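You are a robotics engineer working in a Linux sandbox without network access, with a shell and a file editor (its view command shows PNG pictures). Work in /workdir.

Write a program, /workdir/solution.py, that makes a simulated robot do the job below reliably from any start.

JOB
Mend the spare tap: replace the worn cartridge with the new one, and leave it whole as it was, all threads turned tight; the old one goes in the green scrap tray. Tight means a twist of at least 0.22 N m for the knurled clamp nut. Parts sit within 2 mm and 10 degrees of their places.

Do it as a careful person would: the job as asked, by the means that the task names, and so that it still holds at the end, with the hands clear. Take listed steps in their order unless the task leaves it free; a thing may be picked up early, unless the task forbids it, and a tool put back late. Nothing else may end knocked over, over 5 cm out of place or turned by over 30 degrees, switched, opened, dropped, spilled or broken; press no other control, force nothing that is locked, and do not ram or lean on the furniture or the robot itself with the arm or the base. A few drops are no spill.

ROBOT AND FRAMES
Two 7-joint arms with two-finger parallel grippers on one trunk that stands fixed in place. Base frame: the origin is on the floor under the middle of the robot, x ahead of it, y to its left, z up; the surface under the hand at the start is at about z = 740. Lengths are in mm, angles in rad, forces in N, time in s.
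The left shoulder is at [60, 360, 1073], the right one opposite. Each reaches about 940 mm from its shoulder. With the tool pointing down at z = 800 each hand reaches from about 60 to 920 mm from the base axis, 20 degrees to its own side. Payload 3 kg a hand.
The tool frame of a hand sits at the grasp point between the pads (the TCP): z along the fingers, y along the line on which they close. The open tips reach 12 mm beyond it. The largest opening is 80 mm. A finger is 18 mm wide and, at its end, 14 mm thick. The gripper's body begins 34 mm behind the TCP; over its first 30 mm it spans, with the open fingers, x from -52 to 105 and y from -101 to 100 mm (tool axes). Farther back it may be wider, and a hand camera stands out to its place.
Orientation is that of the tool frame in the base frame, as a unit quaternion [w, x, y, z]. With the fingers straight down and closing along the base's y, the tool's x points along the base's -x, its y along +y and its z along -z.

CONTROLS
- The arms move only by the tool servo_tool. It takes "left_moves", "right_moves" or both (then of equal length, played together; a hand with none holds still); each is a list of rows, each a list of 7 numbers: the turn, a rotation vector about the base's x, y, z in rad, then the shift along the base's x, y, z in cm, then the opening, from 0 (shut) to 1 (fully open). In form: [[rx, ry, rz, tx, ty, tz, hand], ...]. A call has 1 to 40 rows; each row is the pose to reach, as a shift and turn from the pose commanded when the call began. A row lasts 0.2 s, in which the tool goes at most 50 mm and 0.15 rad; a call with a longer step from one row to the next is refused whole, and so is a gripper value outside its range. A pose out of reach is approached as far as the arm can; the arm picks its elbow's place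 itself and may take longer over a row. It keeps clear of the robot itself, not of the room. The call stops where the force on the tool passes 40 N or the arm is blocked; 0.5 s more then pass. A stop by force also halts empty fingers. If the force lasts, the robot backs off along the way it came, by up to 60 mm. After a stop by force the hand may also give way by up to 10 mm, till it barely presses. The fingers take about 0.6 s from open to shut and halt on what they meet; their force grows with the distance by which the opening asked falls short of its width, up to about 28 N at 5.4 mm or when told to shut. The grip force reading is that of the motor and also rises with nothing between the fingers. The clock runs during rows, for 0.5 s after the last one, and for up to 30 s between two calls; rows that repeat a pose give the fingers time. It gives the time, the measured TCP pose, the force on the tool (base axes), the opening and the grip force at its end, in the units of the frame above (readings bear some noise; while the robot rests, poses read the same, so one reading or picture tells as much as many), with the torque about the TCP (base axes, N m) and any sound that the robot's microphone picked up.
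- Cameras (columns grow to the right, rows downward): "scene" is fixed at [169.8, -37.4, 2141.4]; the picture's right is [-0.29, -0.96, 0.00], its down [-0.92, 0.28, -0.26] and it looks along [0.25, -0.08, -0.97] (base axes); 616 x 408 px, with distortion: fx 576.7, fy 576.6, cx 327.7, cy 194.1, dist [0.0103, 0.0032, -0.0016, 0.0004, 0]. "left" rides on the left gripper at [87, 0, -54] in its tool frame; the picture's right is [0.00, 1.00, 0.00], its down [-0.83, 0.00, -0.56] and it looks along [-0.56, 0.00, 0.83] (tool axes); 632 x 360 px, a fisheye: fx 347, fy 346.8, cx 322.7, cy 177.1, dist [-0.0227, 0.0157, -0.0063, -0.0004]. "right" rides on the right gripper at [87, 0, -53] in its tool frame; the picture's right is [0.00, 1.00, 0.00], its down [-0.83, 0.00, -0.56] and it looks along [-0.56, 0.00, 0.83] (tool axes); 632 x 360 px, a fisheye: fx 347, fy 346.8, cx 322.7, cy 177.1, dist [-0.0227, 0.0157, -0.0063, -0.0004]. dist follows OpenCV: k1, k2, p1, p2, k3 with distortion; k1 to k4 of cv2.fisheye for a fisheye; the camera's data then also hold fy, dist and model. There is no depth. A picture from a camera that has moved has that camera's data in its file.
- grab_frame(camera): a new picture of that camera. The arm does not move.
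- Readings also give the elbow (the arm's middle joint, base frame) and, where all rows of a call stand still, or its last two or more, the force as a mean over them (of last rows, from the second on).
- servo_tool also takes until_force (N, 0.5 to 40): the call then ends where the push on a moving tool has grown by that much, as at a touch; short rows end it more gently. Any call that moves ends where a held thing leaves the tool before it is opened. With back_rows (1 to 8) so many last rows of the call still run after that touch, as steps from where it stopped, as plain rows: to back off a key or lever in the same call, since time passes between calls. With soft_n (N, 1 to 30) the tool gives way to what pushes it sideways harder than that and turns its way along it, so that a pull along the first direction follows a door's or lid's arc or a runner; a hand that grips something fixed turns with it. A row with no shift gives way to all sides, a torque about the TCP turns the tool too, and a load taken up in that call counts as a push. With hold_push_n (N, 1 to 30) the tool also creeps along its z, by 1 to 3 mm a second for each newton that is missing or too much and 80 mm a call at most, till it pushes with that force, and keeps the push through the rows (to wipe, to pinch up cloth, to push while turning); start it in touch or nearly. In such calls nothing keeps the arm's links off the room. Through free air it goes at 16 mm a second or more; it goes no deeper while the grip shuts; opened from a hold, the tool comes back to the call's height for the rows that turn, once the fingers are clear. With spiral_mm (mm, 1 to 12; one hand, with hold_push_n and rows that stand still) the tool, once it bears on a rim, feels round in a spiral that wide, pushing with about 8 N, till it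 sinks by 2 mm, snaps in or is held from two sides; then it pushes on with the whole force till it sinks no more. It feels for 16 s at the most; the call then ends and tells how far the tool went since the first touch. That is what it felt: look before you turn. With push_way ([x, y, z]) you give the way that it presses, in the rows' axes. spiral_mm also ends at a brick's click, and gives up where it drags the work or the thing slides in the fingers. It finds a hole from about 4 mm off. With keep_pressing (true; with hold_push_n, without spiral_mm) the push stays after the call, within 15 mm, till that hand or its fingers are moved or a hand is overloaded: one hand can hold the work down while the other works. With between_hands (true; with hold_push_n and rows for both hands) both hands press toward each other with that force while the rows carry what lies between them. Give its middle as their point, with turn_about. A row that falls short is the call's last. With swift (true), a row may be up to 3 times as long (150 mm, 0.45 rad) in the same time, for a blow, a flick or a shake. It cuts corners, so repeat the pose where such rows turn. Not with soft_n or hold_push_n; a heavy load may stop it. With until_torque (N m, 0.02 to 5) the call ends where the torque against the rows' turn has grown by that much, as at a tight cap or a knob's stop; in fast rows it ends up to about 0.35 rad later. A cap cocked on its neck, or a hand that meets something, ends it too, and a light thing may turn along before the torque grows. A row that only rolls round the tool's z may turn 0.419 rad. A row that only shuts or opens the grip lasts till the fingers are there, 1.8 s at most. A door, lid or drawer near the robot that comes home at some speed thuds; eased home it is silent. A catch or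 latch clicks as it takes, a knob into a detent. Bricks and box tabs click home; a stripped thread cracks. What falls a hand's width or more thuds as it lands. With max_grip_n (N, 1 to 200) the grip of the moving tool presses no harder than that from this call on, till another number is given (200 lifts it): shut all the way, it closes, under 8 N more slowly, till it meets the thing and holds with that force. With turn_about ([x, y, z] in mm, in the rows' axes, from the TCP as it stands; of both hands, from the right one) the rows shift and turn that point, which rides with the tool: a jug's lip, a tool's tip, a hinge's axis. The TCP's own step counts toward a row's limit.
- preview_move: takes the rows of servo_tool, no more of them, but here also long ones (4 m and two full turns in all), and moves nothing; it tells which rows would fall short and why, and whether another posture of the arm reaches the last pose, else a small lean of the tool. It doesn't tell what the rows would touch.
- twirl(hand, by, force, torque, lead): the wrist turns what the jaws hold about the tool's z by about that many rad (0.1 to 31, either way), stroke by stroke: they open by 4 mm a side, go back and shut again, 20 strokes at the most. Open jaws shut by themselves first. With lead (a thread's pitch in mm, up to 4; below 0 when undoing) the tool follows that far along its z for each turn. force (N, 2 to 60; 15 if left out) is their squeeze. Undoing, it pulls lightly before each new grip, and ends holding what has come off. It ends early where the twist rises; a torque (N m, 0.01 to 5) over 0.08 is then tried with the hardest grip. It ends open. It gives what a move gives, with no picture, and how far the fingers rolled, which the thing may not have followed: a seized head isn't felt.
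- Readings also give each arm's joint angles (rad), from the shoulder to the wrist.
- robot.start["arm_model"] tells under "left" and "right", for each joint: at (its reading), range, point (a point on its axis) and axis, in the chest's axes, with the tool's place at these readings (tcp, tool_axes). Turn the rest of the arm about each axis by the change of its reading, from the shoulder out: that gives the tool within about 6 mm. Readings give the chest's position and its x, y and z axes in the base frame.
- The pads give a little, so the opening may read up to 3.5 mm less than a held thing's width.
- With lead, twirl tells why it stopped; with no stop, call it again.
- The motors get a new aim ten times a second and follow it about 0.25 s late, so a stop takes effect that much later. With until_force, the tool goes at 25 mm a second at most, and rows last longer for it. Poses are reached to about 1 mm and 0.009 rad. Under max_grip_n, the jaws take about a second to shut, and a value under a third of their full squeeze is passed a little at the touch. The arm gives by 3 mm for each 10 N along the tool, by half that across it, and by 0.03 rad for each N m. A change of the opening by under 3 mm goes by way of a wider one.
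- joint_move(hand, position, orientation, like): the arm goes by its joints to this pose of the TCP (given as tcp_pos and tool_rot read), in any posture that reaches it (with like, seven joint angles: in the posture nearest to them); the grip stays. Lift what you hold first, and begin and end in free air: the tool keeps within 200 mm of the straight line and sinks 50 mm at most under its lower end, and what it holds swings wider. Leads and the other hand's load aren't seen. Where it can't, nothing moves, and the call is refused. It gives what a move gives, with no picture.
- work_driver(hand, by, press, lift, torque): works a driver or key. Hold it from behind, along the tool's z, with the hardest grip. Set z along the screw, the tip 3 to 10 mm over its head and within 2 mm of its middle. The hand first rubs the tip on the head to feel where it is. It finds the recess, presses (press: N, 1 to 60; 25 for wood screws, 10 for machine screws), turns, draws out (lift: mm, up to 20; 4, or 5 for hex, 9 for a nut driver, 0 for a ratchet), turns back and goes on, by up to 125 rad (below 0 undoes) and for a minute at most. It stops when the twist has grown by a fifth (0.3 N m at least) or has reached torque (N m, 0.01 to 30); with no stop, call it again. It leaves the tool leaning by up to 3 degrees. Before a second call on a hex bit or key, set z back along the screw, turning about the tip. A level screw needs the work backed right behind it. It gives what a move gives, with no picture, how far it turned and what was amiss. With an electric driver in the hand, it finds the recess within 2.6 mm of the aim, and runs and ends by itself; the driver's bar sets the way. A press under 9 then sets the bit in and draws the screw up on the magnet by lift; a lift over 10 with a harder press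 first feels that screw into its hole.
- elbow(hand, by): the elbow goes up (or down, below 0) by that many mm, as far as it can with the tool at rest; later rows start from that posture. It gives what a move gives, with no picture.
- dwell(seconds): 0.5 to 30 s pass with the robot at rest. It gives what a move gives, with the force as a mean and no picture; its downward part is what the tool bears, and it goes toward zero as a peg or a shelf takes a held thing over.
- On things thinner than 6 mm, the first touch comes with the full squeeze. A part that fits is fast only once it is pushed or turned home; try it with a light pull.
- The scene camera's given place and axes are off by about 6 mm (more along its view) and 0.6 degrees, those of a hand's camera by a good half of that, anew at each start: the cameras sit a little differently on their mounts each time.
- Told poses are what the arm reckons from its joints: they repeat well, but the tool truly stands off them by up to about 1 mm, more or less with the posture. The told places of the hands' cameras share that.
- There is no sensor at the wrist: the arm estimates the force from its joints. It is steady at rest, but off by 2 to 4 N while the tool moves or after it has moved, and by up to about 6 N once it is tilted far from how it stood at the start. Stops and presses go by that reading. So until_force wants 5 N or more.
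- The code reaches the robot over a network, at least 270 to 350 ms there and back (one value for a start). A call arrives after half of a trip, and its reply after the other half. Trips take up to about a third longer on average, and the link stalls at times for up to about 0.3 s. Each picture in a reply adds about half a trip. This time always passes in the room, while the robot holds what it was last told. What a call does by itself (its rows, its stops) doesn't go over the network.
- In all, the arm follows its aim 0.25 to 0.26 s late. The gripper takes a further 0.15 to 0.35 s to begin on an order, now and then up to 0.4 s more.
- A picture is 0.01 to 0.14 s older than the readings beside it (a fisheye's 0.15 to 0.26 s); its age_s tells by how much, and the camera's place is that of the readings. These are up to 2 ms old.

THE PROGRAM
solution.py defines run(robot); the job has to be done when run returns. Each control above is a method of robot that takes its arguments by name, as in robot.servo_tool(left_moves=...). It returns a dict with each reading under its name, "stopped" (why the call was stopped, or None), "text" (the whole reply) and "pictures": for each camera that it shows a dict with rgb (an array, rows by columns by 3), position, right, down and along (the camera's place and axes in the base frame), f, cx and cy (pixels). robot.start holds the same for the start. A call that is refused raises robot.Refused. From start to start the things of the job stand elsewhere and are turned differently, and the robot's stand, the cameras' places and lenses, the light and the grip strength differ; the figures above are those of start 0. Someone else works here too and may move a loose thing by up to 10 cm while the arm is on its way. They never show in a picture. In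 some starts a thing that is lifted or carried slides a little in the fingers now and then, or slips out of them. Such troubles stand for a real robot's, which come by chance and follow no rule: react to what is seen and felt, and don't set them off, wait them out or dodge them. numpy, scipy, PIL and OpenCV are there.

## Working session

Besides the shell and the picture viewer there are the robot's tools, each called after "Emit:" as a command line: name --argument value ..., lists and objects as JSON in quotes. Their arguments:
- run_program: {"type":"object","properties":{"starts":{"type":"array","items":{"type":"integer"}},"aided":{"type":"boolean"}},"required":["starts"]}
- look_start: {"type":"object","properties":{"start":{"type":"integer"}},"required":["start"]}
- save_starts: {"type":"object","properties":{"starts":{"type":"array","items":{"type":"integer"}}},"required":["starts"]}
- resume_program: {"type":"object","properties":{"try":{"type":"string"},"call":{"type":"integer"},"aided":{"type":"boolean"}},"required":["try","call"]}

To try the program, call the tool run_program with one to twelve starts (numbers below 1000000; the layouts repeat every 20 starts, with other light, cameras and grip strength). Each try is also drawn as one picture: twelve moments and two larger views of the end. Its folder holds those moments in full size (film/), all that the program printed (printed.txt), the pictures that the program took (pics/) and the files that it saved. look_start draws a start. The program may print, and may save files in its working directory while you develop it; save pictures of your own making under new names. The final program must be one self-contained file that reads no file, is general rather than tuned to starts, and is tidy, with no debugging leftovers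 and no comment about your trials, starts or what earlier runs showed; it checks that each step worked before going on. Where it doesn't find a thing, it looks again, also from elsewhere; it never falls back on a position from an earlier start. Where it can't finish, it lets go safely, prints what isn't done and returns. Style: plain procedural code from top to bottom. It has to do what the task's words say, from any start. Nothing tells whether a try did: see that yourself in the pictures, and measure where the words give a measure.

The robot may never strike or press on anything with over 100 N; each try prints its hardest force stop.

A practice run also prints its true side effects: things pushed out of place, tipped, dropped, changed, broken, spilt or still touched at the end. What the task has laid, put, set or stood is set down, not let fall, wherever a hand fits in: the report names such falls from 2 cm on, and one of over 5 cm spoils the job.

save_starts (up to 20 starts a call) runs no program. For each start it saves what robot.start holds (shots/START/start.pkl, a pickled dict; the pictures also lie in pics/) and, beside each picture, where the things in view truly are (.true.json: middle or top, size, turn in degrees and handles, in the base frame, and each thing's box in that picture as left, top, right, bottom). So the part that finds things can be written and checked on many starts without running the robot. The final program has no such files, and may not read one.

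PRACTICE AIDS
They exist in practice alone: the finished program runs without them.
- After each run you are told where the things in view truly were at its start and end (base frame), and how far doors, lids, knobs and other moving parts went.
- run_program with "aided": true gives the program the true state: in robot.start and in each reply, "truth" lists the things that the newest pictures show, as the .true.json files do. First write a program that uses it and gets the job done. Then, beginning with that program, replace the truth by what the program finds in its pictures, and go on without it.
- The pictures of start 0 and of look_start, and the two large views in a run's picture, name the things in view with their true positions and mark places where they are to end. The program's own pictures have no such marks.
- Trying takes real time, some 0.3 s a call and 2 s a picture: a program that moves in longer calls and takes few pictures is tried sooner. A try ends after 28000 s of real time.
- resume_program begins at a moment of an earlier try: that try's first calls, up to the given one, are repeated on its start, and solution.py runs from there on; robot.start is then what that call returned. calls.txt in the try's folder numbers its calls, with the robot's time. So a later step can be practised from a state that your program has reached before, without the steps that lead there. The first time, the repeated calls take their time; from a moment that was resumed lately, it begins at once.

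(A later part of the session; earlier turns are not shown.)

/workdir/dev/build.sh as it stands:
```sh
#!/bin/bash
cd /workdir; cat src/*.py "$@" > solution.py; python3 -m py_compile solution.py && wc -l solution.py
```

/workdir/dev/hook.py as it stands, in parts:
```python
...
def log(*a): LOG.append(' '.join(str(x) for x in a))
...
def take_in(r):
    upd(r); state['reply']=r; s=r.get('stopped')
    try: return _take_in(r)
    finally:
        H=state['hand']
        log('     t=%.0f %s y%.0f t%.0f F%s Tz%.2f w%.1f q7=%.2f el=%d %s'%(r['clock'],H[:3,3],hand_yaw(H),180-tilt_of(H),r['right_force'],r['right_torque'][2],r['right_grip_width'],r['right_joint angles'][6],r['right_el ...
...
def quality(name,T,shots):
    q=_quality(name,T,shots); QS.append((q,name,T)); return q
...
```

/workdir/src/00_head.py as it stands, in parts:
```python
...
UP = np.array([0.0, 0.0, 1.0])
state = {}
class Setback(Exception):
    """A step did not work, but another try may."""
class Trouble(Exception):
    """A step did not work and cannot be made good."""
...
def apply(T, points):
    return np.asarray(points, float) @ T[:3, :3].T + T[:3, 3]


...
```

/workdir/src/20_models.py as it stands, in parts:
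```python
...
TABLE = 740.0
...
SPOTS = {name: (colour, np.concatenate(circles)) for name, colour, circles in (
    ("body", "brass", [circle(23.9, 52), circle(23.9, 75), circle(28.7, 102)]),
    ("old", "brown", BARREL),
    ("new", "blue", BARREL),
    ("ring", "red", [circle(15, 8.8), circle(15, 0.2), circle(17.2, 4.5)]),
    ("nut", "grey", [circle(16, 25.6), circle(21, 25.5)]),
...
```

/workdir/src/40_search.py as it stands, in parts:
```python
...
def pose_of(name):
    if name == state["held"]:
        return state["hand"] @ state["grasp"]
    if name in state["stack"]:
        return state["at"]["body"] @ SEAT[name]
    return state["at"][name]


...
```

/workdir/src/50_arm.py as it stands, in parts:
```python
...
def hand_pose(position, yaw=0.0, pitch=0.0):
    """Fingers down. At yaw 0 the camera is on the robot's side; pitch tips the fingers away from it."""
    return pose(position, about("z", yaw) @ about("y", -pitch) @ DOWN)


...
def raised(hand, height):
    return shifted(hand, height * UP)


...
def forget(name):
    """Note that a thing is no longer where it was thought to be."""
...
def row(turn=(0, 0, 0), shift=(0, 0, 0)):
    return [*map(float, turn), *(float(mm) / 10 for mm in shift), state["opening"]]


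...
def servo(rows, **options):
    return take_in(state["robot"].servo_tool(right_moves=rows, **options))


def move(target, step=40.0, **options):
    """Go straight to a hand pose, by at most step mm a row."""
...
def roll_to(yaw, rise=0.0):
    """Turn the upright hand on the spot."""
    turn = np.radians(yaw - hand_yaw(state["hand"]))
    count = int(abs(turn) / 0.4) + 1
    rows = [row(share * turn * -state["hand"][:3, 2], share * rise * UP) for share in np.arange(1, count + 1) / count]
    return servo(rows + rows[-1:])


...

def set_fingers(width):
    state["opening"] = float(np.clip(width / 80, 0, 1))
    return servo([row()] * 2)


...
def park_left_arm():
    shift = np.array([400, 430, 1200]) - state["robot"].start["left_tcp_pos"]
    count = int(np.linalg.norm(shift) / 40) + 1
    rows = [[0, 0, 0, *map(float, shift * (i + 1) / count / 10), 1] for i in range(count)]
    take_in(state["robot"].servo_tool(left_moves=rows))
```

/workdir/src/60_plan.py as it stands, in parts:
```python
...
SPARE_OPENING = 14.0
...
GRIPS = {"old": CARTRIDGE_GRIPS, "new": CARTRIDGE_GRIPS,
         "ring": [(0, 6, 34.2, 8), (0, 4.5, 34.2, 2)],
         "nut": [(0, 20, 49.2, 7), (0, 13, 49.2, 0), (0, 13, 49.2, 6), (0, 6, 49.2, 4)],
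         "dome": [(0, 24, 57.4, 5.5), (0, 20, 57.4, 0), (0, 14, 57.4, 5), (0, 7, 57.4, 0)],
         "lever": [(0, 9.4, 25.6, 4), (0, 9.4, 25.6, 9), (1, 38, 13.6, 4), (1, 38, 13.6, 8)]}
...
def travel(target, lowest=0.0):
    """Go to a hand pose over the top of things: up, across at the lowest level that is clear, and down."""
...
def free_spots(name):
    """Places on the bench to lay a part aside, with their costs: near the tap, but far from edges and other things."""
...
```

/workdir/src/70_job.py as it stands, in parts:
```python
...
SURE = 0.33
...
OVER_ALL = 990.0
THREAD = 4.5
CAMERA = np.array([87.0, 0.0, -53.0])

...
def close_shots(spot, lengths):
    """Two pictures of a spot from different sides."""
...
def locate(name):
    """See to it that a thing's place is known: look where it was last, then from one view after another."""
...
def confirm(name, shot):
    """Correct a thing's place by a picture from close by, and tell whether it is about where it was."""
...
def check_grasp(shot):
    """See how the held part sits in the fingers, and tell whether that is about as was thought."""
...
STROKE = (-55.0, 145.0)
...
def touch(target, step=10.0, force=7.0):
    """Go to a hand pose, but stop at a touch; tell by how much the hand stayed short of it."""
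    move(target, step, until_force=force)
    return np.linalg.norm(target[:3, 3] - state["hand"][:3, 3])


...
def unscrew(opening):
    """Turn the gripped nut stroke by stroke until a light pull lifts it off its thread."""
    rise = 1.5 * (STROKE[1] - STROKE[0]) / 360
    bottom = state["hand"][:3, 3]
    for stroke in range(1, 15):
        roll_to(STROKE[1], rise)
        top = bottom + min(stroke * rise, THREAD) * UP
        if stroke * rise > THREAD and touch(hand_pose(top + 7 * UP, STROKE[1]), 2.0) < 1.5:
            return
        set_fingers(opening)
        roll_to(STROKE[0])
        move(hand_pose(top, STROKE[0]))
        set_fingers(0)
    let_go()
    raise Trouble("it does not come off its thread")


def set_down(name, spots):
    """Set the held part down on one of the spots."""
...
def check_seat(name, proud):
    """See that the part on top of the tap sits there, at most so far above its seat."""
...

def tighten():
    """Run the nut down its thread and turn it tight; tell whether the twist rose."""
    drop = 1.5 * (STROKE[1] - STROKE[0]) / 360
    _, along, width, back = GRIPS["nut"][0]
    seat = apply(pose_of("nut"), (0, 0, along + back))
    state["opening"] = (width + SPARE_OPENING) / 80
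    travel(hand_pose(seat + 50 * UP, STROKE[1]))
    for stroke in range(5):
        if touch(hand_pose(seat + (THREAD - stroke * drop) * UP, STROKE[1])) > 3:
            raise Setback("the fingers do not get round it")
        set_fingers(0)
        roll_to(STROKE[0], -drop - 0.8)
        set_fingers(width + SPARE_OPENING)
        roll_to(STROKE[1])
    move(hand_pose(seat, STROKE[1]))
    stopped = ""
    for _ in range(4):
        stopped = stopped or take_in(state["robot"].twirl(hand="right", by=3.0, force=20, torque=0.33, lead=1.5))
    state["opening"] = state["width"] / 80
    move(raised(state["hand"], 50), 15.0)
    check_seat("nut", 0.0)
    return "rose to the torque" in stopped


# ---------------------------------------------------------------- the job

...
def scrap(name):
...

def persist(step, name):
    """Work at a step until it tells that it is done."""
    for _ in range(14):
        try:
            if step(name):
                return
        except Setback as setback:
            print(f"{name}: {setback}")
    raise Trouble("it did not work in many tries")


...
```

```bash
cd /workdir; python3 - <<'E'
def rep(a,b):
    global s
    assert a in s, a
    s=s.replace(a,b)
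p='src/50_arm.py'; s=open(p).read()
rep('''def set_fingers(width):
    state["opening"] = float(np.clip(width / 80, 0, 1))
    return servo([row()] * 2)
''','''def set_fingers(width, force=200):
    state["opening"] = float(np.clip(width / 80, 0, 1))
    return servo([row()] * 2, max_grip_n=force)
''')
open(p,'w').write(s)
p='src/70_job.py'; s=open(p).read()
a=s.index('def tighten():'); b=s.index('# ---------------------------------------------------------------- the job')
s=s[:a]+'''def screw_stroke(place, degrees):
    """Grip the nut and turn it on. The pads slip at about 0.35 N m, which spares the thread."""
    roll_to(STROKE[1])
    if touch(hand_pose(place, STROKE[1])) > 3:
        raise Setback("the fingers do not get round it")
    set_fingers(0, force=28)
    roll_to(STROKE[1] - degrees, -PITCH * degrees / 360 - 0.8)
    set_fingers(GRIPS["nut"][0][2] + SPARE_OPENING)


def tighten():
    """Run the nut down its thread and turn it tight; tell whether the twist rose as it should."""
    _, along, width, back = GRIPS["nut"][0]
    place, degrees = apply(pose_of("nut"), (0, 0, along + back)), STROKE[1] - STROKE[0]
    state["opening"] = (width + SPARE_OPENING) / 80
    travel(hand_pose(place + 50 * UP, STROKE[1]))
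    for stroke in range(5):
        screw_stroke(place + (THREAD - stroke * PITCH * degrees / 360) * UP, degrees)
    roll_to(STROKE[1])
    stopped = ""
    for _ in range(4):
        stopped = stopped or take_in(state["robot"].twirl(hand="right", by=3.0, force=28, torque=0.28, lead=PITCH))
    screw_stroke(place, 60)
    move(raised(state["hand"], 50), 15.0)
    check_seat("nut", 0.0)
    return "twist" in stopped


'''+s[b:]
rep("THREAD = 4.5\n","PITCH = 1.5\nTHREAD = 3 * PITCH\n")
rep("rise = 1.5 * (","rise = PITCH * (")
a=s.index('def persist(step, name):')
s=s[:a]+'''def check_tray(name):
    """Look once more whether the worn cartridge is in the tray."""
    if name in state["at"] and "tray" in state["at"]:
        shots = close_shots(apply(state["at"][name], SPOTS[name][1].mean(0)), (200, 240, 290))
        if all(quality(name, state["at"][name], [shot]) < SURE - 0.05 for shot in shots):
            forget("tray")
            forget(name)
    return scrap(name)


def persist(step, name):
    """Work at a step until it tells that it is done."""
    for _ in range(14):
        try:
            if step(name):
                return
        except Setback as setback:
            print(f"{name}: {setback}")
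    raise Trouble("it did not work in many tries")


def empty_hand(name):
    if state["held"]:
        locate("body")
        set_down(name, free_spots(name))
    return True


def withdraw():
    """Set down what is still held, and lift the open hand clear."""
    try:
        persist(empty_hand, state["held"])
    except Trouble:
        print(f"There is no place for the {state['held']}; it is lowered where it is.")
        state["held"] = None
        touch(raised(state["hand"], TABLE + 12 - state["hand"][2, 3]), force=6.0)
    set_fingers(min(80.0, state["width"] + SPARE_OPENING))
    move(raised(state["hand"], max(0.0, 1080 - state["hand"][2, 3])))


STEPS = [(survey_bench, "body", "find the tap, the tray and the new cartridge"),
         (take_off, "lever", "take off the lever"),
         (take_off, "dome", "take off the dome"),
         (take_off, "nut", "unscrew the clamp nut"),
         (take_off, "ring", "take off the thrust ring"),
         (scrap, "old", "put the worn cartridge in the tray"),
         (put_back, "new", "put in the new cartridge"),
         (put_back, "ring", "put back the thrust ring"),
         (put_back, "nut", "screw the clamp nut tight"),
         (put_back, "dome", "put back the dome"),
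         (put_back, "lever", "put back the lever"),
         (check_tray, "old", "see that the worn cartridge is still in the tray")]


def run(robot):
    state.update(robot=robot, mount=np.eye(4), at={}, last_seen={}, held=None, opening=1.0,
                 stack=["old", "ring", "nut", "dome", "lever"])
    take_in(robot.start)
    park_left_arm()
    for number, (step, name, words) in enumerate(STEPS):
        try:
            persist(step, name)
        except (Trouble, robot.Refused) as trouble:
            print(f"Could not {words}: {trouble}.")
            print("Not done:", "; ".join(words for _, _, words in STEPS[number:]))
            break
    else:
        print("The tap is mended.")
    withdraw()
'''
open(p,'w').write(s)
E
dev/build.sh dev/hook.py
cat > dev/brief.sh <<'E'
#!/bin/bash
# brief.sh RUN : the notable lines of a log
grep -v "shot " /workdir/runs/$1/log.txt | awk '/^     t=/ { if ($0 ~ /STOP/ && $0 !~ /TOUCH/ || $0 ~ /thud|crack|click/) print; next } /confirm.* True|check_grasp.* True|check_seat|plan_/ { if (match($0,/q=0\.[0-3]/)) print; next } {print}' | grep -v "^#" | cut -c1-${2:-190}
E
chmod +x dev/brief.sh
```

```text
1492 solution.py
```

Emit:
run_program --starts '[1,3,16,5]' --aided true

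```text
start 1: the program ran to its end; ended at 374 s after 132 calls; force stops 0; side effects: none; picture: runs/019_start1/film.png
truly, at the start (base frame, mm): new cartridge middle [402.0, -197.0, 779.0], turned 8.0 degrees; spare tap lever middle [476.0, -187.0, 902.0], turned -90.0 degrees; brass dome middle [510.0, -187.0, 869.0], turned -90.0 degrees; green scrap tray top [465.0, -22.0, 744.0], turned -90.0 degrees; blue jet middle [435.0, 158.0, 757.0], turned -90.0 degrees; green scrap tray middle [465.0, -22.0, 754.0], turned -90.0 degrees; blue jet middle [475.0, 158.0, 757.0], turned -90.0 degrees; white jet middle [435.0, 203.0, 757.0], turned -90.0 degrees; white jet middle [475.0, 203.0, 757.0], turned -90.0 degrees; jet holder middle [455.0, 203.0, 747.0], turned -90.0 degrees; white jet middle [435.0, 248.0, 757.0], turned -90.0 degrees; white jet middle [475.0, 248.0, 757.0], turned -90.0 degrees; spare tap body middle [510.0, -225.0, 808.0], turned -90.0 degrees; knurled hub nut middle [565.0, 128.0, 749.0], turned -90.0 degrees
truly, at the end (base frame, mm): new cartridge middle [402.0, -197.0, 779.0], turned 8.0 degrees; thrust ring middle [590.0, -367.0, 744.0], turned -110.0 degrees; spare tap lever middle [526.0, -406.0, 752.0], turned -100.0 degrees; knurled clamp nut middle [430.0, -347.0, 753.0], turned -87.0 degrees; brass dome middle [570.0, 13.0, 761.0], turned -90.0 degrees; worn cartridge middle [510.0, -187.0, 868.0], turned -90.0 degrees; green scrap tray top [465.0, -22.0, 744.0], turned -90.0 degrees; tap leaflet middle [732.0, -248.0, 888.0], turned -85.0 degrees; spare tap body middle [510.0, -225.0, 808.0], turned -90.0 degrees
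ring: the arm was stopped on its way
ring: the arm was stopped on its way
ring: the arm was stopped on its way
ring: the arm was stopped on its way
ring: the arm was stopped on its way
ring: the arm was stopped on its way
ring: the arm was stopped on its way
ring: the arm was stopped on its way
ring: the arm was stopped on its way
ring: the arm was stopped on its way
ring: the arm was stopped on its way
ring: the arm was stopped on its way
ring: the arm was stopped on its way
ring: the arm was stopped on its way
Could not take off the thrust ring: it did not work in many tries.
Not done: take off the thrust ring; put the worn cartridge in the tray; put in the new cartridge; put back the thrust ring; screw the clamp nut tight; put back the dome; put back the lever; see that the worn cartridge is still in the tray
ring: the arm was stopped on its way
ring: the arm was stopped on its way
ring: the arm was stopped on its way
ring: the arm was stopped on its way
ring: the arm was stopped on its way
ring: the arm was stopped on its way
ring: the arm was stopped on its way
ring: the arm was stopped on its way
ring: the arm was stopped on its way
ring: the arm was stopped on its way
ring: the arm was stopped on its way

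start 3: the program ran to its end; ended at 2020 s after 1586 calls; force stops 1, the hardest at 46 N; side effects: none; picture: runs/019_start3/film.png
truly, at the start (base frame, mm): new cartridge middle [763.0, -110.0, 779.0], turned 158.0 degrees; spare tap lever middle [576.0, -187.0, 902.0], turned -90.0 degrees; brass dome middle [610.0, -187.0, 869.0], turned -90.0 degrees; green scrap tray top [697.0, 42.0, 744.0], turned -179.0 degrees; blue jet middle [535.0, 158.0, 757.0], turned -90.0 degrees; spare tap body middle [610.0, -225.0, 808.0], turned -90.0 degrees; blue jet middle [575.0, 158.0, 757.0], turned -90.0 degrees; white jet middle [535.0, 203.0, 757.0], turned -90.0 degrees; tap leaflet middle [885.0, -309.0, 888.0], turned -90.0 degrees; white jet middle [575.0, 203.0, 757.0], turned -90.0 degrees; jet holder middle [555.0, 203.0, 747.0], turned -90.0 degrees; white jet middle [535.0, 248.0, 757.0], turned -90.0 degrees; white jet middle [575.0, 248.0, 757.0], turned -90.0 degrees; knurled hub nut middle [665.0, 128.0, 749.0], turned -90.0 degrees; green scrap tray middle [697.0, 42.0, 754.0], turned -179.0 degrees; salt strainer middle [665.0, 198.0, 756.0], turned -90.0 degrees
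truly, at the end (base frame, mm): new cartridge middle [606.0, -175.0, 868.0], turned -99.0 degrees; spare tap lever middle [573.0, -169.0, 902.0], turned -99.0 degrees; brass dome middle [606.0, -175.0, 869.0], turned -98.0 degrees; worn cartridge middle [695.0, 41.0, 783.0], turned -20.0 degrees; green scrap tray top [697.0, 42.0, 744.0], turned -179.0 degrees; salt cap middle [755.0, 178.0, 756.0], turned -90.0 degrees; knurled hub nut middle [665.0, 128.0, 749.0], turned -90.0 degrees; green scrap tray middle [697.0, 42.0, 754.0], turned -179.0 degrees; salt strainer middle [665.0, 198.0, 756.0], turned -90.0 degrees; pump cover middle [755.0, 273.0, 757.0], turned -90.0 degrees; blue jet middle [575.0, 158.0, 757.0], turned -90.0 degrees; pump impeller middle [665.0, 278.0, 754.0], turned -90.0 degrees; white jet middle [575.0, 203.0, 757.0], turned -90.0 degrees; white jet middle [575.0, 248.0, 757.0], turned -90.0 degrees; blue jet middle [535.0, 158.0, 757.0], turned -90.0 degrees; jet holder middle [555.0, 203.0, 747.0], turned -90.0 degrees
lever: it does not sit right
lever: the fingers did not get hold of it
lever: the arm was stopped on its way
lever: the fingers did not get hold of it
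lever: the fingers did not get hold of it
lever: the fingers did not get hold of it
lever: the fingers did not get hold of it
lever: the fingers did not get hold of it
lever: the fingers did not get hold of it
lever: the fingers did not get hold of it
lever: the fingers did not get hold of it
lever: the fingers did not get hold of it
lever: the fingers did not get hold of it
lever: the fingers did not get hold of it
Could not put back the lever: it did not work in many tries.
Not done: put back the lever; see that the worn cartridge is still in the tray

start 16: the program ran to its end; ended at 997 s after 364 calls; force stops 1, the hardest at 40 N; side effects: none; picture: runs/019_start16/film.png
truly, at the start (base frame, mm): new cartridge middle [634.0, -100.0, 779.0], turned 77.0 degrees; spare tap lever middle [476.0, -287.0, 902.0], turned -90.0 degrees; brass dome middle [510.0, -287.0, 869.0], turned -90.0 degrees; green scrap tray top [465.0, -122.0, 744.0], turned -90.0 degrees; spare tap body middle [510.0, -325.0, 808.0], turned -90.0 degrees; tap leaflet middle [731.0, -355.0, 888.0], turned -104.0 degrees; blue jet middle [435.0, 58.0, 757.0], turned -90.0 degrees; blue jet middle [475.0, 58.0, 757.0], turned -90.0 degrees; white jet middle [435.0, 103.0, 757.0], turned -90.0 degrees; green scrap tray middle [465.0, -122.0, 754.0], turned -90.0 degrees; white jet middle [475.0, 103.0, 757.0], turned -90.0 degrees; jet holder middle [455.0, 103.0, 747.0], turned -90.0 degrees; white jet middle [435.0, 148.0, 757.0], turned -90.0 degrees; white jet middle [475.0, 148.0, 757.0], turned -90.0 degrees; knurled hub nut middle [565.0, 28.0, 749.0], turned -90.0 degrees
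truly, at the end (base frame, mm): new cartridge middle [509.0, -284.0, 868.0], turned 88.0 degrees; spare tap lever middle [475.0, -283.0, 902.0], turned -92.0 degrees; brass dome middle [509.0, -284.0, 869.0], turned -93.0 degrees; worn cartridge middle [465.0, -123.0, 783.0], turned -60.0 degrees; green scrap tray top [465.0, -122.0, 744.0], turned -90.0 degrees; spare tap body middle [507.0, -322.0, 808.0], turned -92.0 degrees; green scrap tray middle [465.0, -122.0, 754.0], turned -90.0 degrees; tap leaflet middle [791.0, -369.0, 888.0], turned -90.0 degrees; knurled hub nut middle [565.0, 28.0, 749.0], turned -90.0 degrees; blue jet middle [475.0, 58.0, 757.0], turned -90.0 degrees; blue jet middle [435.0, 58.0, 757.0], turned -90.0 degrees; white jet middle [475.0, 103.0, 757.0], turned -90.0 degrees; white jet middle [435.0, 103.0, 757.0], turned -90.0 degrees; jet holder middle [455.0, 103.0, 747.0], turned -90.0 degrees
lever: it does not sit right
lever: the arm was stopped on its way
lever: the arm was stopped on its way
lever: the arm was stopped on its way
lever: the arm was stopped on its way
lever: the arm was stopped on its way
lever: the arm was stopped on its way
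lever: the arm was stopped on its way
lever: the arm was stopped on its way
lever: the arm was stopped on its way
lever: the arm was stopped on its way
lever: the arm was stopped on its way
lever: the arm was stopped on its way
lever: the arm was stopped on its way
Could not put back the lever: it did not work in many tries.
Not done: put back the lever; see that the worn cartridge is still in the tray

start 5: the program ran to its end; ended at 456 s after 202 calls; force stops 0; side effects: none; picture: runs/019_start5/film.png
truly, at the start (base frame, mm): new cartridge middle [520.0, -38.0, 779.0], turned 151.0 degrees; spare tap lever middle [426.0, -187.0, 902.0], turned -90.0 degrees; brass dome middle [460.0, -187.0, 869.0], turned -90.0 degrees; green scrap tray top [415.0, -22.0, 744.0], turned -90.0 degrees; tap leaflet middle [669.0, -189.0, 888.0], turned -87.0 degrees; blue jet middle [385.0, 158.0, 757.0], turned -90.0 degrees; green scrap tray middle [415.0, -22.0, 754.0], turned -90.0 degrees; blue jet middle [425.0, 158.0, 757.0], turned -90.0 degrees; spare tap body middle [460.0, -225.0, 808.0], turned -90.0 degrees; white jet middle [385.0, 203.0, 757.0], turned -90.0 degrees; white jet middle [425.0, 203.0, 757.0], turned -90.0 degrees; jet holder middle [405.0, 203.0, 747.0], turned -90.0 degrees; white jet middle [385.0, 248.0, 757.0], turned -90.0 degrees
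truly, at the end (base frame, mm): new cartridge middle [520.0, -38.0, 779.0], turned 151.0 degrees; thrust ring middle [461.0, 72.0, 744.0], turned -50.0 degrees; spare tap lever middle [480.0, -410.0, 752.0], turned -116.0 degrees; knurled clamp nut middle [521.0, -368.0, 753.0], turned -6.0 degrees; brass dome middle [380.0, -367.0, 761.0], turned -86.0 degrees; worn cartridge middle [459.0, -69.0, 807.0], turned -40.0 degrees; green scrap tray top [415.0, -22.0, 744.0], turned -90.0 degrees; tap leaflet middle [669.0, -189.0, 888.0], turned -87.0 degrees; spare tap body middle [460.0, -225.0, 808.0], turned -90.0 degrees; green scrap tray middle [415.0, -22.0, 754.0], turned -90.0 degrees; knurled hub nut middle [515.0, 128.0, 749.0], turned -90.0 degrees; blue jet middle [425.0, 158.0, 757.0], turned -90.0 degrees; blue jet middle [385.0, 158.0, 757.0], turned -90.0 degrees; white jet middle [425.0, 203.0, 757.0], turned -90.0 degrees; white jet middle [385.0, 203.0, 757.0], turned -90.0 degrees; salt strainer middle [515.0, 198.0, 756.0], turned -90.0 degrees
lever: it slipped out of the fingers
ring: it slid in the fingers
Could not put the worn cartridge in the tray: the tray was not found.
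Not done: put the worn cartridge in the tray; put in the new cartridge; put back the thrust ring; screw the clamp nut tight; put back the dome; put back the lever; see that the worn cartridge is still in the tray
old: something is in the way
old: something is in the way
old: something is in the way
old: something is in the way
old: something is in the way
old: something is in the way
old: something is in the way
old: something is in the way
old: something is in the way
old: something is in the way
old: something is in the way
old: something is in the way
old: something is in the way
old: something is in the way
There is no place for the old; it is lowered where it is.
```

```bash
cd /workdir; echo == 1; grep -n -m1 -B8 -A8 "stopped on its way" runs/019_start1/log.txt | cut -c1-240; echo == 3;  grep -n -m1 -B14 -A45 "does not sit right" runs/019_start3/log.txt | cut -c1-200
```

```text
== 1
125-     t=195 [ 509.9 -187.5  876. ] y30 t0 F[-0.7, 0.5, -0.3] Tz-0.01 w33.3 q7=0.10 el=-373  
126-     t=199 [ 510.  -187.   935.7] y30 t0 F[-1.0, 0.1, 0.8] Tz-0.07 w33.3 q7=-0.13 el=-335  
127-     shot 19
128-   check_grasp ring True q=0.65 c=[ 509.6 -187.2  926.7] yaw -0.1 tilt 1.3 | grasp [ 0.5  0.  13.5] yaw -30.0 tilt 179.0 was [-0.5  0.  13.3] yaw -104.9 tilt 180.0 TRUE ring(c=[510.0, -187.0, 927.0] yaw -90 tilt 0) 
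129-# set_down ring
130-   plan_rest ring cost 30.6 hand [ 589.7 -367.2  752.8] y10 lean 0 fall 0.0 4.9s
131-     t=207 [ 589.6 -368.   935.9] y10 t0 F[-1.8, 1.0, 0.2] Tz0.04 w33.1 q7=-0.03 el=-409  
132-     t=208 [ 590.1 -368.3  893.3] y10 t0 F[-1.8, -0.4, 0.2] Tz-0.02 w33.1 q7=0.05 el=-429 STOP stopped in row 3: the arm was blocked 
133:  !! set_down ring the arm was stopped on its way
134-# set_down ring
135-   plan_rest ring cost 30.6 hand [ 589.7 -367.2  752.8] y10 lean 0 fall 0.0 4.5s
136-     t=214 [ 591.7 -367.1  891.1] y10 t0 F[-2.4, 0.9, 0.9] Tz-0.14 w33.1 q7=0.07 el=-429 STOP stopped in row 2: the arm was blocked 
137-  !! set_down ring the arm was stopped on its way
138-# set_down ring
139-   plan_rest ring cost 30.6 hand [ 589.7 -367.2  752.8] y10 lean 0 fall 0.0 4.7s
140-     t=220 [ 591.8 -367.2  889.1] y10 t1 F[-0.7, 0.3, 0.6] Tz-0.12 w33.1 q7=0.07 el=-430 STOP stopped in row 2: the arm was blocked (forearm on something outside) 
141-  !! set_down ring the arm was stopped on its way
== 3
313-   check_grasp lever True q=0.45 c=[ 684.7 -368.8  786.7] yaw 10.2 tilt 1.4 | grasp [ 0.1 -0.  12.6] yaw 0.1 tilt 178.2 was [ 0.1  0.  13.1] yaw -1.7 tilt 180.0 TRUE lever(c=[686.0, -369.0, 787.0]
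314-# put_on lever
315-     t=480 [ 718.1 -362.7  936.1] y10 t0 F[-0.8, 0.0, -2.6] Tz-0.02 w25.5 q7=-0.16 el=-365  
316-     t=483 [ 610.4 -186.6  934.8] y0 t0 F[-2.7, 0.6, -1.3] Tz0.10 w25.5 q7=0.33 el=-320  
317-     shot 45
318-   check_grasp lever True q=0.44 c=[ 576.4 -187.   933.5] yaw 0.7 tilt 1.6 | grasp [ 0.1 -0.  12.3] yaw 0.1 tilt 178.0 was [ 0.1  0.  13.1] yaw -1.7 tilt 180.0 TRUE lever(c=[578.0, -187.0, 934.0] 
319-   confirm body True q=0.42 c=[ 609.4 -224.5  807.7] yaw -0.8 tilt 0.0  TRUE body(c=[609.0, -225.0, 808.0] yaw -91 tilt 0) 
320-     t=485 [ 610.5 -186.8  930.8] y-0 t0 F[-2.9, 0.4, -2.0] Tz-0.01 w25.5 q7=0.35 el=-318  
321-     t=486 [ 610.3 -187.2  923.5] y0 t0 F[-2.4, 1.3, -1.6] Tz-0.06 w25.5 q7=0.33 el=-319  
322-     t=488 [ 609.6 -187.1  919.3] y0 t0 F[-2.1, 1.0, -0.8] Tz-0.11 w25.5 q7=0.33 el=-319 STOP stopped in row 4: TOUCH 
323-     t=492 [ 608.6 -186.1  904.2] y0 t0 F[-1.7, 1.0, 1.2] Tz0.17 w25.5 q7=0.34 el=-317 STOP stopped in row 5: it sank and bears again, or is held from two sides 
324-     t=494 [ 608.6 -186.1  904.2] y0 t0 F[-1.7, 1.2, -0.8] Tz0.17 w39.5 q7=0.34 el=-317  
325-     t=495 [ 609.  -186.1  954. ] y0 t0 F[-1.9, 1.5, -2.0] Tz0.04 w39.5 q7=0.33 el=-322  
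326-     shot 46
327:  !! check_seat lever it does not sit right
328-  !! put_on lever it does not sit right
329-     t=497 [ 608.7 -186.4  989.7] y0 t0 F[-1.6, 0.8, -0.4] Tz-0.01 w79.5 q7=0.32 el=-325  
330-     t=499 [ 536.2 -199.   990.1] y30 t0 F[-1.4, 2.6, -1.2] Tz-0.01 w79.5 q7=-0.21 el=-334  
331-     t=501 [ 536.2 -199.7  898.6] y30 t0 F[-2.6, 1.8, -0.7] Tz-0.21 w79.5 q7=-0.17 el=-325  
332-     shot 47
333-     t=504 [ 540.3 -169.1  898. ] y-45 t0 F[-3.1, 1.3, -0.7] Tz0.05 w79.5 q7=1.18 el=-311  
334-     shot 48
335-   search lever resting q=0.13 c=[ 549.9 -158.5  774.3] yaw -145.0 tilt 177.3  TRUE lever(c=[576.0, -186.0, 902.0] yaw -91 tilt 3) 2.2s
336-   search lever leaning q=0.14 c=[ 582.9 -173.5  788.3] yaw 40.8 tilt 49.3  TRUE lever(c=[576.0, -186.0, 902.0] yaw -91 tilt 3) 9.6s
337-   examine lever False q=0.14 c=[ 582.9 -173.5  788.3] yaw 40.8 tilt 49.3  TRUE lever(c=[576.0, -186.0, 902.0] yaw -91 tilt 3) 12.2s
338-     t=519 [ 539.  -168.8 1100.5] y-45 t0 F[-1.4, 0.4, -2.8] Tz-0.03 w79.5 q7=1.16 el=-340  
339-     t=521 [ 540.9 -237.7 1100.2] y-0 t15 F[-3.1, 1.7, -0.5] Tz0.01 w79.5 q7=0.21 el=-343  
340-     shot 49
341-   search lever resting q=0.29 c=[745.3 190.  756.8] yaw 137.6 tilt 128.5  TRUE lever(c=[576.0, -186.0, 902.0] yaw -91 tilt 3) 
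342-   search lever resting q=0.34 c=[758.7 222.5 753.3] yaw 123.9 tilt 125.7  TRUE lever(c=[576.0, -186.0, 902.0] yaw -91 tilt 3) 
343-   search lever resting q=0.27 c=[683.8  98.  750.2] yaw -5.2 tilt 128.6  TRUE lever(c=[576.0, -186.0, 902.0] yaw -91 tilt 3) 
344-   search lever resting q=0.20 c=[687.3  89.8 754.7] yaw -1.9 tilt 130.2  TRUE lever(c=[576.0, -186.0, 902.0] yaw -91 tilt 3) 
345-   search lever resting q=0.37 c=[ 599.1 -161.3  783.8] yaw -46.4 tilt 178.5  TRUE lever(c=[576.0, -186.0, 902.0] yaw -91 tilt 3) 
346-     t=528 [ 556.2 -170.1 1099.9] y15 t0 F[-3.2, -0.4, -1.3] Tz-0.02 w79.5 q7=0.11 el=-338  
347-     t=530 [ 556.8 -171.7  900.5] y15 t0 F[-2.0, 1.4, -1.0] Tz0.11 w79.5 q7=0.11 el=-309  
348-     shot 50
349-     t=534 [ 565.7 -148.   899. ] y-60 t1 F[-13.2, -9.6, -0.3] Tz0.26 w80.1 q7=1.41 el=-289  
350-     shot 51
351-   search lever resting q=0.11 c=[ 587.8 -197.9  790.5] yaw -85.3 tilt 128.8  TRUE lever(c=[576.0, -176.0, 903.0] yaw -104 tilt 0) 2.0s
352-   search lever leaning q=0.15 c=[ 588.7 -165.9  776. ] yaw -156.9 tilt 92.3  TRUE lever(c=[576.0, -176.0, 903.0] yaw -104 tilt 0) 8.9s
353-   examine lever False q=0.15 c=[ 588.7 -165.9  776. ] yaw -156.9 tilt 92.3  TRUE lever(c=[576.0, -176.0, 903.0] yaw -104 tilt 0) 12.0s
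354-     t=548 [ 568.8 -143.2  992.1] y-60 t0 F[-3.0, 0.9, -0.1] Tz0.05 w79.5 q7=1.44 el=-311  
355-     t=551 [702.1 111.7 989.8] y8 t0 F[-1.0, 1.7, -1.1] Tz0.02 w79.5 q7=0.50 el=-168  
356-     t=552 [701.2 112.5 987.7] y8 t0 F[-2.9, 0.4, -0.4] Tz0.00 w79.5 q7=0.50 el=-168  
357-     shot 52
358-     t=555 [701.  112.  992.4] y9 t0 F[-2.0, 0.4, -0.6] Tz0.11 w79.5 q7=0.49 el=-170  
359-     t=556 [700.9 112.  992.4] y9 t0 F[-2.6, -0.3, -1.6] Tz0.09 w79.5 q7=0.49 el=-170  
360-     shot 53
361-   search lever resting q=0.28 c=[760.9 210.9 745.4] yaw 120.3 tilt 128.6  TRUE lever(c=[575.0, -181.0, 902.0] yaw -93 tilt 3) 4.6s
362-   search lever leaning q=0.46 c=[755.7 186.5 772.3] yaw -135.8 tilt 54.1  TRUE lever(c=[575.0, -181.0, 902.0] yaw -93 tilt 3) 13.3s
363-   examine lever False q=0.46 c=[755.7 186.5 772.3] yaw -135.8 tilt 54.1  TRUE lever(c=[575.0, -181.0, 902.0] yaw -93 tilt 3) 20.0s
364-     t=576 [ 699.3  111.6 1003.8] y9 t0 F[-2.0, 1.1, -1.7] Tz-0.11 w79.5 q7=0.49 el=-169  
365-     t=578 [ 539.9   12.5 1100.8] y-0 t15 F[-1.5, 1.2, -1.4] Tz0.06 w79.5 q7=0.59 el=-263  
366-     shot 54
367-   search lever resting q=0.27 c=[663.2 158.4 750. ] yaw 88.7 tilt 8.9  TRUE lever(c=[575.0, -181.0, 902.0] yaw -93 tilt 3) 1.4s
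368-   search lever resting q=0.29 c=[755.8 157.4 757. ] yaw -90.6 tilt 128.1  TRUE lever(c=[575.0, -181.0, 902.0] yaw -93 tilt 3) 1.3s
369-   search lever resting q=0.34 c=[762.1 212.4 752.5] yaw 130.9 tilt 131.8  TRUE lever(c=[575.0, -181.0, 902.0] yaw -93 tilt 3) 1.1s
370-   search lever resting q=0.25 c=[655.9 238.5 751.3] yaw -71.8 tilt 123.6  TRUE lever(c=[575.0, -181.0, 902.0] yaw -93 tilt 3) 1.2s
371-   search lever resting q=0.37 c=[ 835.9 -139.3  753.6] yaw -95.2 tilt 129.4  TRUE lever(c=[575.0, -181.0, 902.0] yaw -93 tilt 3) 1.3s
372-     t=588 [ 793.7 -133.3 1099.8] y15 t0 F[-2.1, 0.4, -1.5] Tz0.10 w79.5 q7=0.04 el=-269  
```

```bash
cd /workdir; echo == 16;  grep -n -m1 -B14 -A32 "does not sit right" runs/019_start16/log.txt | cut -c1-220; echo == 5; dev/brief.sh 019_start5 | head -50
```

```text
== 16
310-     shot 44
311-   check_grasp lever True q=0.41 c=[ 488.9 -503.6  785.9] yaw -70.2 tilt 0.1 | grasp [-0.7  0.  14.6] yaw -0.0 tilt 179.6 was [-0.7 -0.  13.8] yaw -2.0 tilt 180.0 TRUE lever(c=[489.0, -504.0, 786.0] yaw -160 tilt 0) 
312-# put_on lever
313-     t=479 [ 500.2 -534.1  936. ] y-70 t0 F[1.4, -1.2, -2.7] Tz-0.06 w25.0 q7=0.86 el=-389  
314-     t=482 [ 507.9 -285.8  936.5] y-1 t0 F[0.3, -0.3, -1.3] Tz-0.05 w25.0 q7=0.17 el=-348  
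315-     shot 45
316-   check_grasp lever True q=0.55 c=[ 475.1 -285.6  934.3] yaw -0.4 tilt 0.5 | grasp [-0.7 -0.  14.5] yaw -0.8 tilt 179.9 was [-0.7 -0.  13.8] yaw -2.0 tilt 180.0 TRUE lever(c=[476.0, -286.0, 935.0] yaw -91 tilt 1) 
317-   confirm body True q=0.46 c=[ 508.7 -324.5  807.7] yaw -0.8 tilt 0.0  TRUE body(c=[509.0, -325.0, 808.0] yaw -91 tilt 0) 
318-     t=484 [ 508.2 -286.2  930.5] y-1 t0 F[1.5, -0.8, -2.8] Tz-0.12 w25.0 q7=0.17 el=-348  
319-     t=486 [ 507.9 -286.3  925.5] y-1 t0 F[0.1, -1.3, -2.6] Tz-0.11 w25.0 q7=0.18 el=-348  
320-     t=489 [ 508.9 -286.5  904.7] y-1 t0 F[0.7, -0.3, -0.2] Tz-0.02 w25.0 q7=0.18 el=-345 STOP stopped in row 13: TOUCH 
321-     t=491 [ 508.9 -286.5  904.7] y-1 t0 F[1.5, -0.8, 0.2] Tz-0.02 w39.0 q7=0.18 el=-345  
322-     t=492 [ 508.1 -286.6  955. ] y-1 t0 F[2.6, -0.9, -2.7] Tz-0.02 w39.0 q7=0.17 el=-350  
323-     shot 46
324:  !! check_seat lever it does not sit right
325-  !! put_on lever it does not sit right
326-     t=495 [ 508.7 -286.6  989.9] y-1 t0 F[-0.5, -0.9, -2.9] Tz-0.02 w80.0 q7=0.17 el=-351  
327-     t=497 [ 434.2 -298.2  989.9] y30 t0 F[0.5, 0.0, -2.0] Tz-0.08 w80.0 q7=-0.36 el=-369  
328-     t=499 [ 435.  -297.9  898.3] y30 t0 F[-0.8, -0.7, -2.3] Tz-0.02 w80.0 q7=-0.35 el=-354  
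329-     shot 47
330-     t=502 [ 438.7 -267.9  898.2] y-45 t0 F[0.7, -1.5, -1.4] Tz0.03 w80.0 q7=0.99 el=-342  
331-     shot 48
332-   search lever resting q=0.13 c=[ 442.9 -258.9  787.5] yaw 91.1 tilt 92.3  TRUE lever(c=[476.0, -286.0, 902.0] yaw -90 tilt 3) 2.2s
333-   search lever leaning q=0.14 c=[ 485.2 -291.9  779.2] yaw 10.3 tilt 92.0  TRUE lever(c=[476.0, -286.0, 902.0] yaw -90 tilt 3) 9.8s
334-   examine lever False q=0.14 c=[ 485.2 -291.9  779.2] yaw 10.3 tilt 92.0  TRUE lever(c=[476.0, -286.0, 902.0] yaw -90 tilt 3) 12.4s
335-     t=517 [ 438.  -267.8 1099.9] y-45 t0 F[0.9, 0.1, -2.4] Tz-0.09 w80.0 q7=0.96 el=-355  
336-     t=520 [ 439.9 -337.6 1100.6] y0 t15 F[0.7, 0.3, -2.3] Tz-0.01 w80.0 q7=0.07 el=-371  
337-     shot 49
338-   search lever resting q=0.28 c=[643.8  87.3 758.3] yaw 132.7 tilt 128.0  TRUE lever(c=[476.0, -286.0, 902.0] yaw -90 tilt 3) 
339-   search lever resting q=0.36 c=[648.9 117.6 752.8] yaw 153.9 tilt 91.4  TRUE lever(c=[476.0, -286.0, 902.0] yaw -90 tilt 3) 
340-   search lever resting q=0.27 c=[562.2  58.2 752.8] yaw 85.1 tilt 174.2  TRUE lever(c=[476.0, -286.0, 902.0] yaw -90 tilt 3) 
341-   search lever resting q=0.21 c=[552.1  32.3 751.8] yaw 119.7 tilt 130.7  TRUE lever(c=[476.0, -286.0, 902.0] yaw -90 tilt 3) 
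342-   search lever resting q=0.27 c=[ 502.5 -259.2  787.8] yaw 15.8 tilt 89.4  TRUE lever(c=[476.0, -286.0, 902.0] yaw -90 tilt 3) 
343-     t=527 [ 641.6   93.  1099.7] y30 t0 F[2.0, -0.5, -2.0] Tz-0.06 w80.0 q7=0.20 el=-212  
344-     t=530 [641.2  92.7 864.5] y30 t0 F[0.4, -0.3, -1.9] Tz-0.18 w80.0 q7=0.22 el=-202  
345-     shot 50
346-     t=532 [641.5  92.8 898.3] y30 t0 F[0.3, -1.6, -2.9] Tz-0.04 w80.0 q7=0.21 el=-205  
347-     t=535 [675.3  58.9 897. ] y105 t0 F[1.0, -1.0, -2.5] Tz-0.04 w80.0 q7=-1.07 el=-238  
348-     shot 51
349-   search lever resting q=0.27 c=[568.6  55.9 751.9] yaw -104.0 tilt 173.6  TRUE lever(c=[476.0, -286.0, 902.0] yaw -90 tilt 3) 4.2s
350-   search lever leaning q=0.30 c=[561.6 175.3 737.2] yaw 152.2 tilt 90.2  TRUE lever(c=[476.0, -286.0, 902.0] yaw -90 tilt 3) 17.4s
351-   examine lever False q=0.30 c=[561.6 175.3 737.2] yaw 152.2 tilt 90.2  TRUE lever(c=[476.0, -286.0, 902.0] yaw -90 tilt 3) 22.1s
352-     t=559 [675.   58.8 990.3] y105 t0 F[1.9, -1.3, -3.0] Tz-0.03 w80.0 q7=-1.09 el=-243  
353-     t=562 [633.3  60.4 990.3] y30 t0 F[1.8, -0.9, -3.1] Tz-0.03 w80.0 q7=0.18 el=-236  
354-     t=563 [633.2  59.5 873.3] y30 t0 F[0.9, 0.0, -3.2] Tz-0.05 w80.0 q7=0.20 el=-221  
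355-     shot 52
356-     t=565 [633.3  59.9 874.5] y30 t0 F[2.1, -0.8, -1.0] Tz0.02 w80.0 q7=0.20 el=-221  
== 5
   search body standing q=0.46 c=[ 459.9 -227.1  807.7] yaw -0.1 tilt 0.0  TRUE body(c=[460.0, -225.0, 808.0] yaw -90 tilt 0) 1.7s
   search body standing q=0.49 c=[ 461.  -230.9  807.7] yaw 0.3 tilt 0.0  TRUE body(c=[460.0, -225.0, 808.0] yaw -90 tilt 0) 1.8s
   search tray standing q=0.36 c=[416.3 -23.7 754. ] yaw -0.1 tilt 0.0  TRUE tray(c=[415.0, -22.0, 754.0] yaw -90 tilt 0) 
   search new standing q=0.49 c=[521.1 -38.2 779. ] yaw 50.0 tilt 0.0  TRUE new(c=[520.0, -38.0, 779.0] yaw 151 tilt 0) 
  !! set_down lever it slipped out of the fingers
   search lever resting q=0.54 c=[ 479.7 -409.8  751.4] yaw -26.3 tilt 0.2  TRUE lever(c=[480.0, -410.0, 752.0] yaw -116 tilt 0) 3.4s
   search lever leaning q=0.31 c=[ 477.6 -408.1  758.5] yaw -54.4 tilt 98.1  TRUE lever(c=[480.0, -410.0, 752.0] yaw -116 tilt 0) 19.7s
   examine lever True q=0.54 c=[ 479.7 -409.8  751.4] yaw -26.3 tilt 0.2  TRUE lever(c=[480.0, -410.0, 752.0] yaw -116 tilt 0) 24.5s
   check_grasp nut True q=0.34 c=[ 460.5 -187.5  934.6] yaw -160.4 tilt 0.5 | grasp [-0.2 -0.  27.4] yaw 54.8 tilt 179.6 was [-0.2 -0.  26.3] yaw -3.5 tilt 180.0 TRUE nut(c=[461.0, -188.0, 9
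   check_grasp ring False q=0.61 c=[459.7  72.6 773.8] yaw 40.2 tilt 0.6 | grasp [ 0.4 -0.  20.7] yaw -30.0 tilt 178.4 was [-0.2 -0.  21.1] yaw -30.0 tilt 178.1 TRUE ring(c=[460.0, 72.0, 775
  !! set_down ring it slid in the fingers
   check_grasp old True q=0.32 c=[ 460.3 -186.2  926.7] yaw -0.1 tilt 0.5 | grasp [ 0.3 -0.  70.5] yaw 0.0 tilt 179.4 was [ 0.3 -0.  70.5] yaw 0.0 tilt 179.4 TRUE old(c=[459.0, -187.0, 929.0
   check_grasp old True q=0.34 c=[415.7 -23.9 818.2] yaw 29.9 tilt 0.8 | grasp [ 0.3 -0.  69.6] yaw -0.0 tilt 179.7 was [ 0.3 -0.  70.5] yaw 0.0 tilt 179.4 TRUE old(c=[416.0, -25.0, 820.0] y
   search tray standing q=0.25 c=[413.1 -23.9 754. ] yaw -0.3 tilt 0.0  TRUE tray(c=[415.0, -22.0, 754.0] yaw -90 tilt 0) 
   examine tray False q=0.25 c=[413.1 -23.9 754. ] yaw -0.3 tilt 0.0  TRUE tray(c=[415.0, -22.0, 754.0] yaw -90 tilt 0) 1.1s
   search tray standing q=0.50 c=[413.5 -24.  754. ] yaw -0.5 tilt 0.0  TRUE tray(c=[415.0, -22.0, 754.0] yaw -90 tilt 0) 
   search tray standing q=0.23 c=[402. -40. 754.] yaw -0.5 tilt 0.0  TRUE tray(c=[415.0, -22.0, 754.0] yaw -90 tilt 0) 
   search tray standing q=0.32 c=[414.9 -40.2 754. ] yaw -0.5 tilt 0.0  TRUE tray(c=[415.0, -22.0, 754.0] yaw -90 tilt 0) 
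   search tray standing q=0.12 c=[427.7  59.1 754. ] yaw -1.6 tilt 0.0  TRUE tray(c=[415.0, -22.0, 754.0] yaw -90 tilt 0) 
   search tray standing q=0.25 c=[372.2 -23.9 754. ] yaw 0.0 tilt 0.0  TRUE tray(c=[415.0, -22.0, 754.0] yaw -90 tilt 0) 
   search tray standing q=0.28 c=[416.5 -23.6 754. ] yaw 0.5 tilt 0.0  TRUE tray(c=[415.0, -22.0, 754.0] yaw -90 tilt 0) 
   examine tray False q=0.28 c=[416.5 -23.6 754. ] yaw 0.5 tilt 0.0  TRUE tray(c=[415.0, -22.0, 754.0] yaw -90 tilt 0) 1.2s
   search tray standing q=0.40 c=[414.5 -23.8 754. ] yaw -1.3 tilt 0.0  TRUE tray(c=[415.0, -22.0, 754.0] yaw -90 tilt 0) 
   search tray standing q=0.29 c=[414.9 -13.5 754. ] yaw -1.7 tilt 0.0  TRUE tray(c=[415.0, -22.0, 754.0] yaw -90 tilt 0) 
   search tray standing q=0.23 c=[420.4 -26.8 754. ] yaw 80.2 tilt 0.0  TRUE tray(c=[415.0, -22.0, 754.0] yaw -90 tilt 0) 
   search tray standing q=0.22 c=[370.7 -23.8 754. ] yaw 0.2 tilt 0.0  TRUE tray(c=[415.0, -22.0, 754.0] yaw -90 tilt 0) 
   search tray standing q=0.12 c=[395.6 -64.8 754. ] yaw -1.2 tilt 0.0  TRUE tray(c=[415.0, -22.0, 754.0] yaw -90 tilt 0) 
   search tray standing q=0.35 c=[415.6 -23.7 754. ] yaw -1.4 tilt 0.0  TRUE tray(c=[415.0, -22.0, 754.0] yaw -90 tilt 0) 
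   search tray standing q=0.22 c=[416.3 -39.1 754. ] yaw -0.8 tilt 0.0  TRUE tray(c=[415.0, -22.0, 754.0] yaw -90 tilt 0) 
   search tray standing q=0.15 c=[395.9 -39.2 754. ] yaw 0.1 tilt 0.0  TRUE tray(c=[415.0, -22.0, 754.0] yaw -90 tilt 0) 
   search tray standing q=0.13 c=[417.1  18.5 754. ] yaw -0.9 tilt 0.0  TRUE tray(c=[415.0, -22.0, 754.0] yaw -90 tilt 0) 
   search tray standing q=0.19 c=[370.7 -23.8 754. ] yaw 0.2 tilt 0.0  TRUE tray(c=[415.0, -22.0, 754.0] yaw -90 tilt 0) 
   search tray standing q=0.35 c=[417.9 -23.3 754. ] yaw 1.1 tilt 0.0  TRUE tray(c=[415.0, -22.0, 754.0] yaw -90 tilt 0) 
   search tray standing q=0.22 c=[418.1 -37.5 754. ] yaw -0.0 tilt 0.0  TRUE tray(c=[415.0, -22.0, 754.0] yaw -90 tilt 0) 
   search tray standing q=0.12 c=[369.9 -23.3 754. ] yaw -0.6 tilt 0.0  TRUE tray(c=[415.0, -22.0, 754.0] yaw -90 tilt 0) 
   search tray standing q=0.11 c=[498.5 192.2 754. ] yaw -0.6 tilt 0.0  TRUE tray(c=[415.0, -22.0, 754.0] yaw -90 tilt 0) 
   search tray standing q=0.17 c=[448.8 -21.6 754. ] yaw 1.6 tilt 0.0  TRUE tray(c=[415.0, -22.0, 754.0] yaw -90 tilt 0) 
   search tray standing q=0.29 c=[417.6 -23.8 754. ] yaw 0.2 tilt 0.0  TRUE tray(c=[415.0, -22.0, 754.0] yaw -90 tilt 0) 
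   search tray standing q=0.21 c=[426.  -23.6 754. ] yaw -0.5 tilt 0.0  TRUE tray(c=[415.0, -22.0, 754.0] yaw -90 tilt 0) 
   search tray standing q=0.17 c=[417.1   2.4 754. ] yaw 1.6 tilt 0.0  TRUE tray(c=[415.0, -22.0, 754.0] yaw -90 tilt 0) 
   search tray standing q=0.10 c=[376.3  11.1 754. ] yaw 42.5 tilt 0.0  TRUE tray(c=[415.0, -22.0, 754.0] yaw -90 tilt 0) 
   search tray standing q=0.12 c=[418.4 -66.7 754. ] yaw 1.0 tilt 0.0  TRUE tray(c=[415.0, -22.0, 754.0] yaw -90 tilt 0) 
   search tray standing q=0.18 c=[405.8 -24.5 754. ] yaw 0.0 tilt 0.0  TRUE tray(c=[415.0, -22.0, 754.0] yaw -90 tilt 0) 
   search tray standing q=0.29 c=[417.1 -24.4 754. ] yaw 0.6 tilt 0.0  TRUE tray(c=[415.0, -22.0, 754.0] yaw -90 tilt 0) 
   search tray standing q=0.13 c=[413.5   5.1 754. ] yaw -1.3 tilt 0.0  TRUE tray(c=[415.0, -22.0, 754.0] yaw -90 tilt 0) 
   search tray standing q=0.07 c=[377.4 -72.7 754. ] yaw 0.4 tilt 0.0  TRUE tray(c=[415.0, -22.0, 754.0] yaw -90 tilt 0) 
   search tray standing q=0.07 c=[471.7  22.7 754. ] yaw -0.2 tilt 0.0  TRUE tray(c=[415.0, -22.0, 754.0] yaw -90 tilt 0) 
  !! locate tray the tray was not found
  !! confirm tray the tray was not found
  !! set_down old the tray was not found
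```

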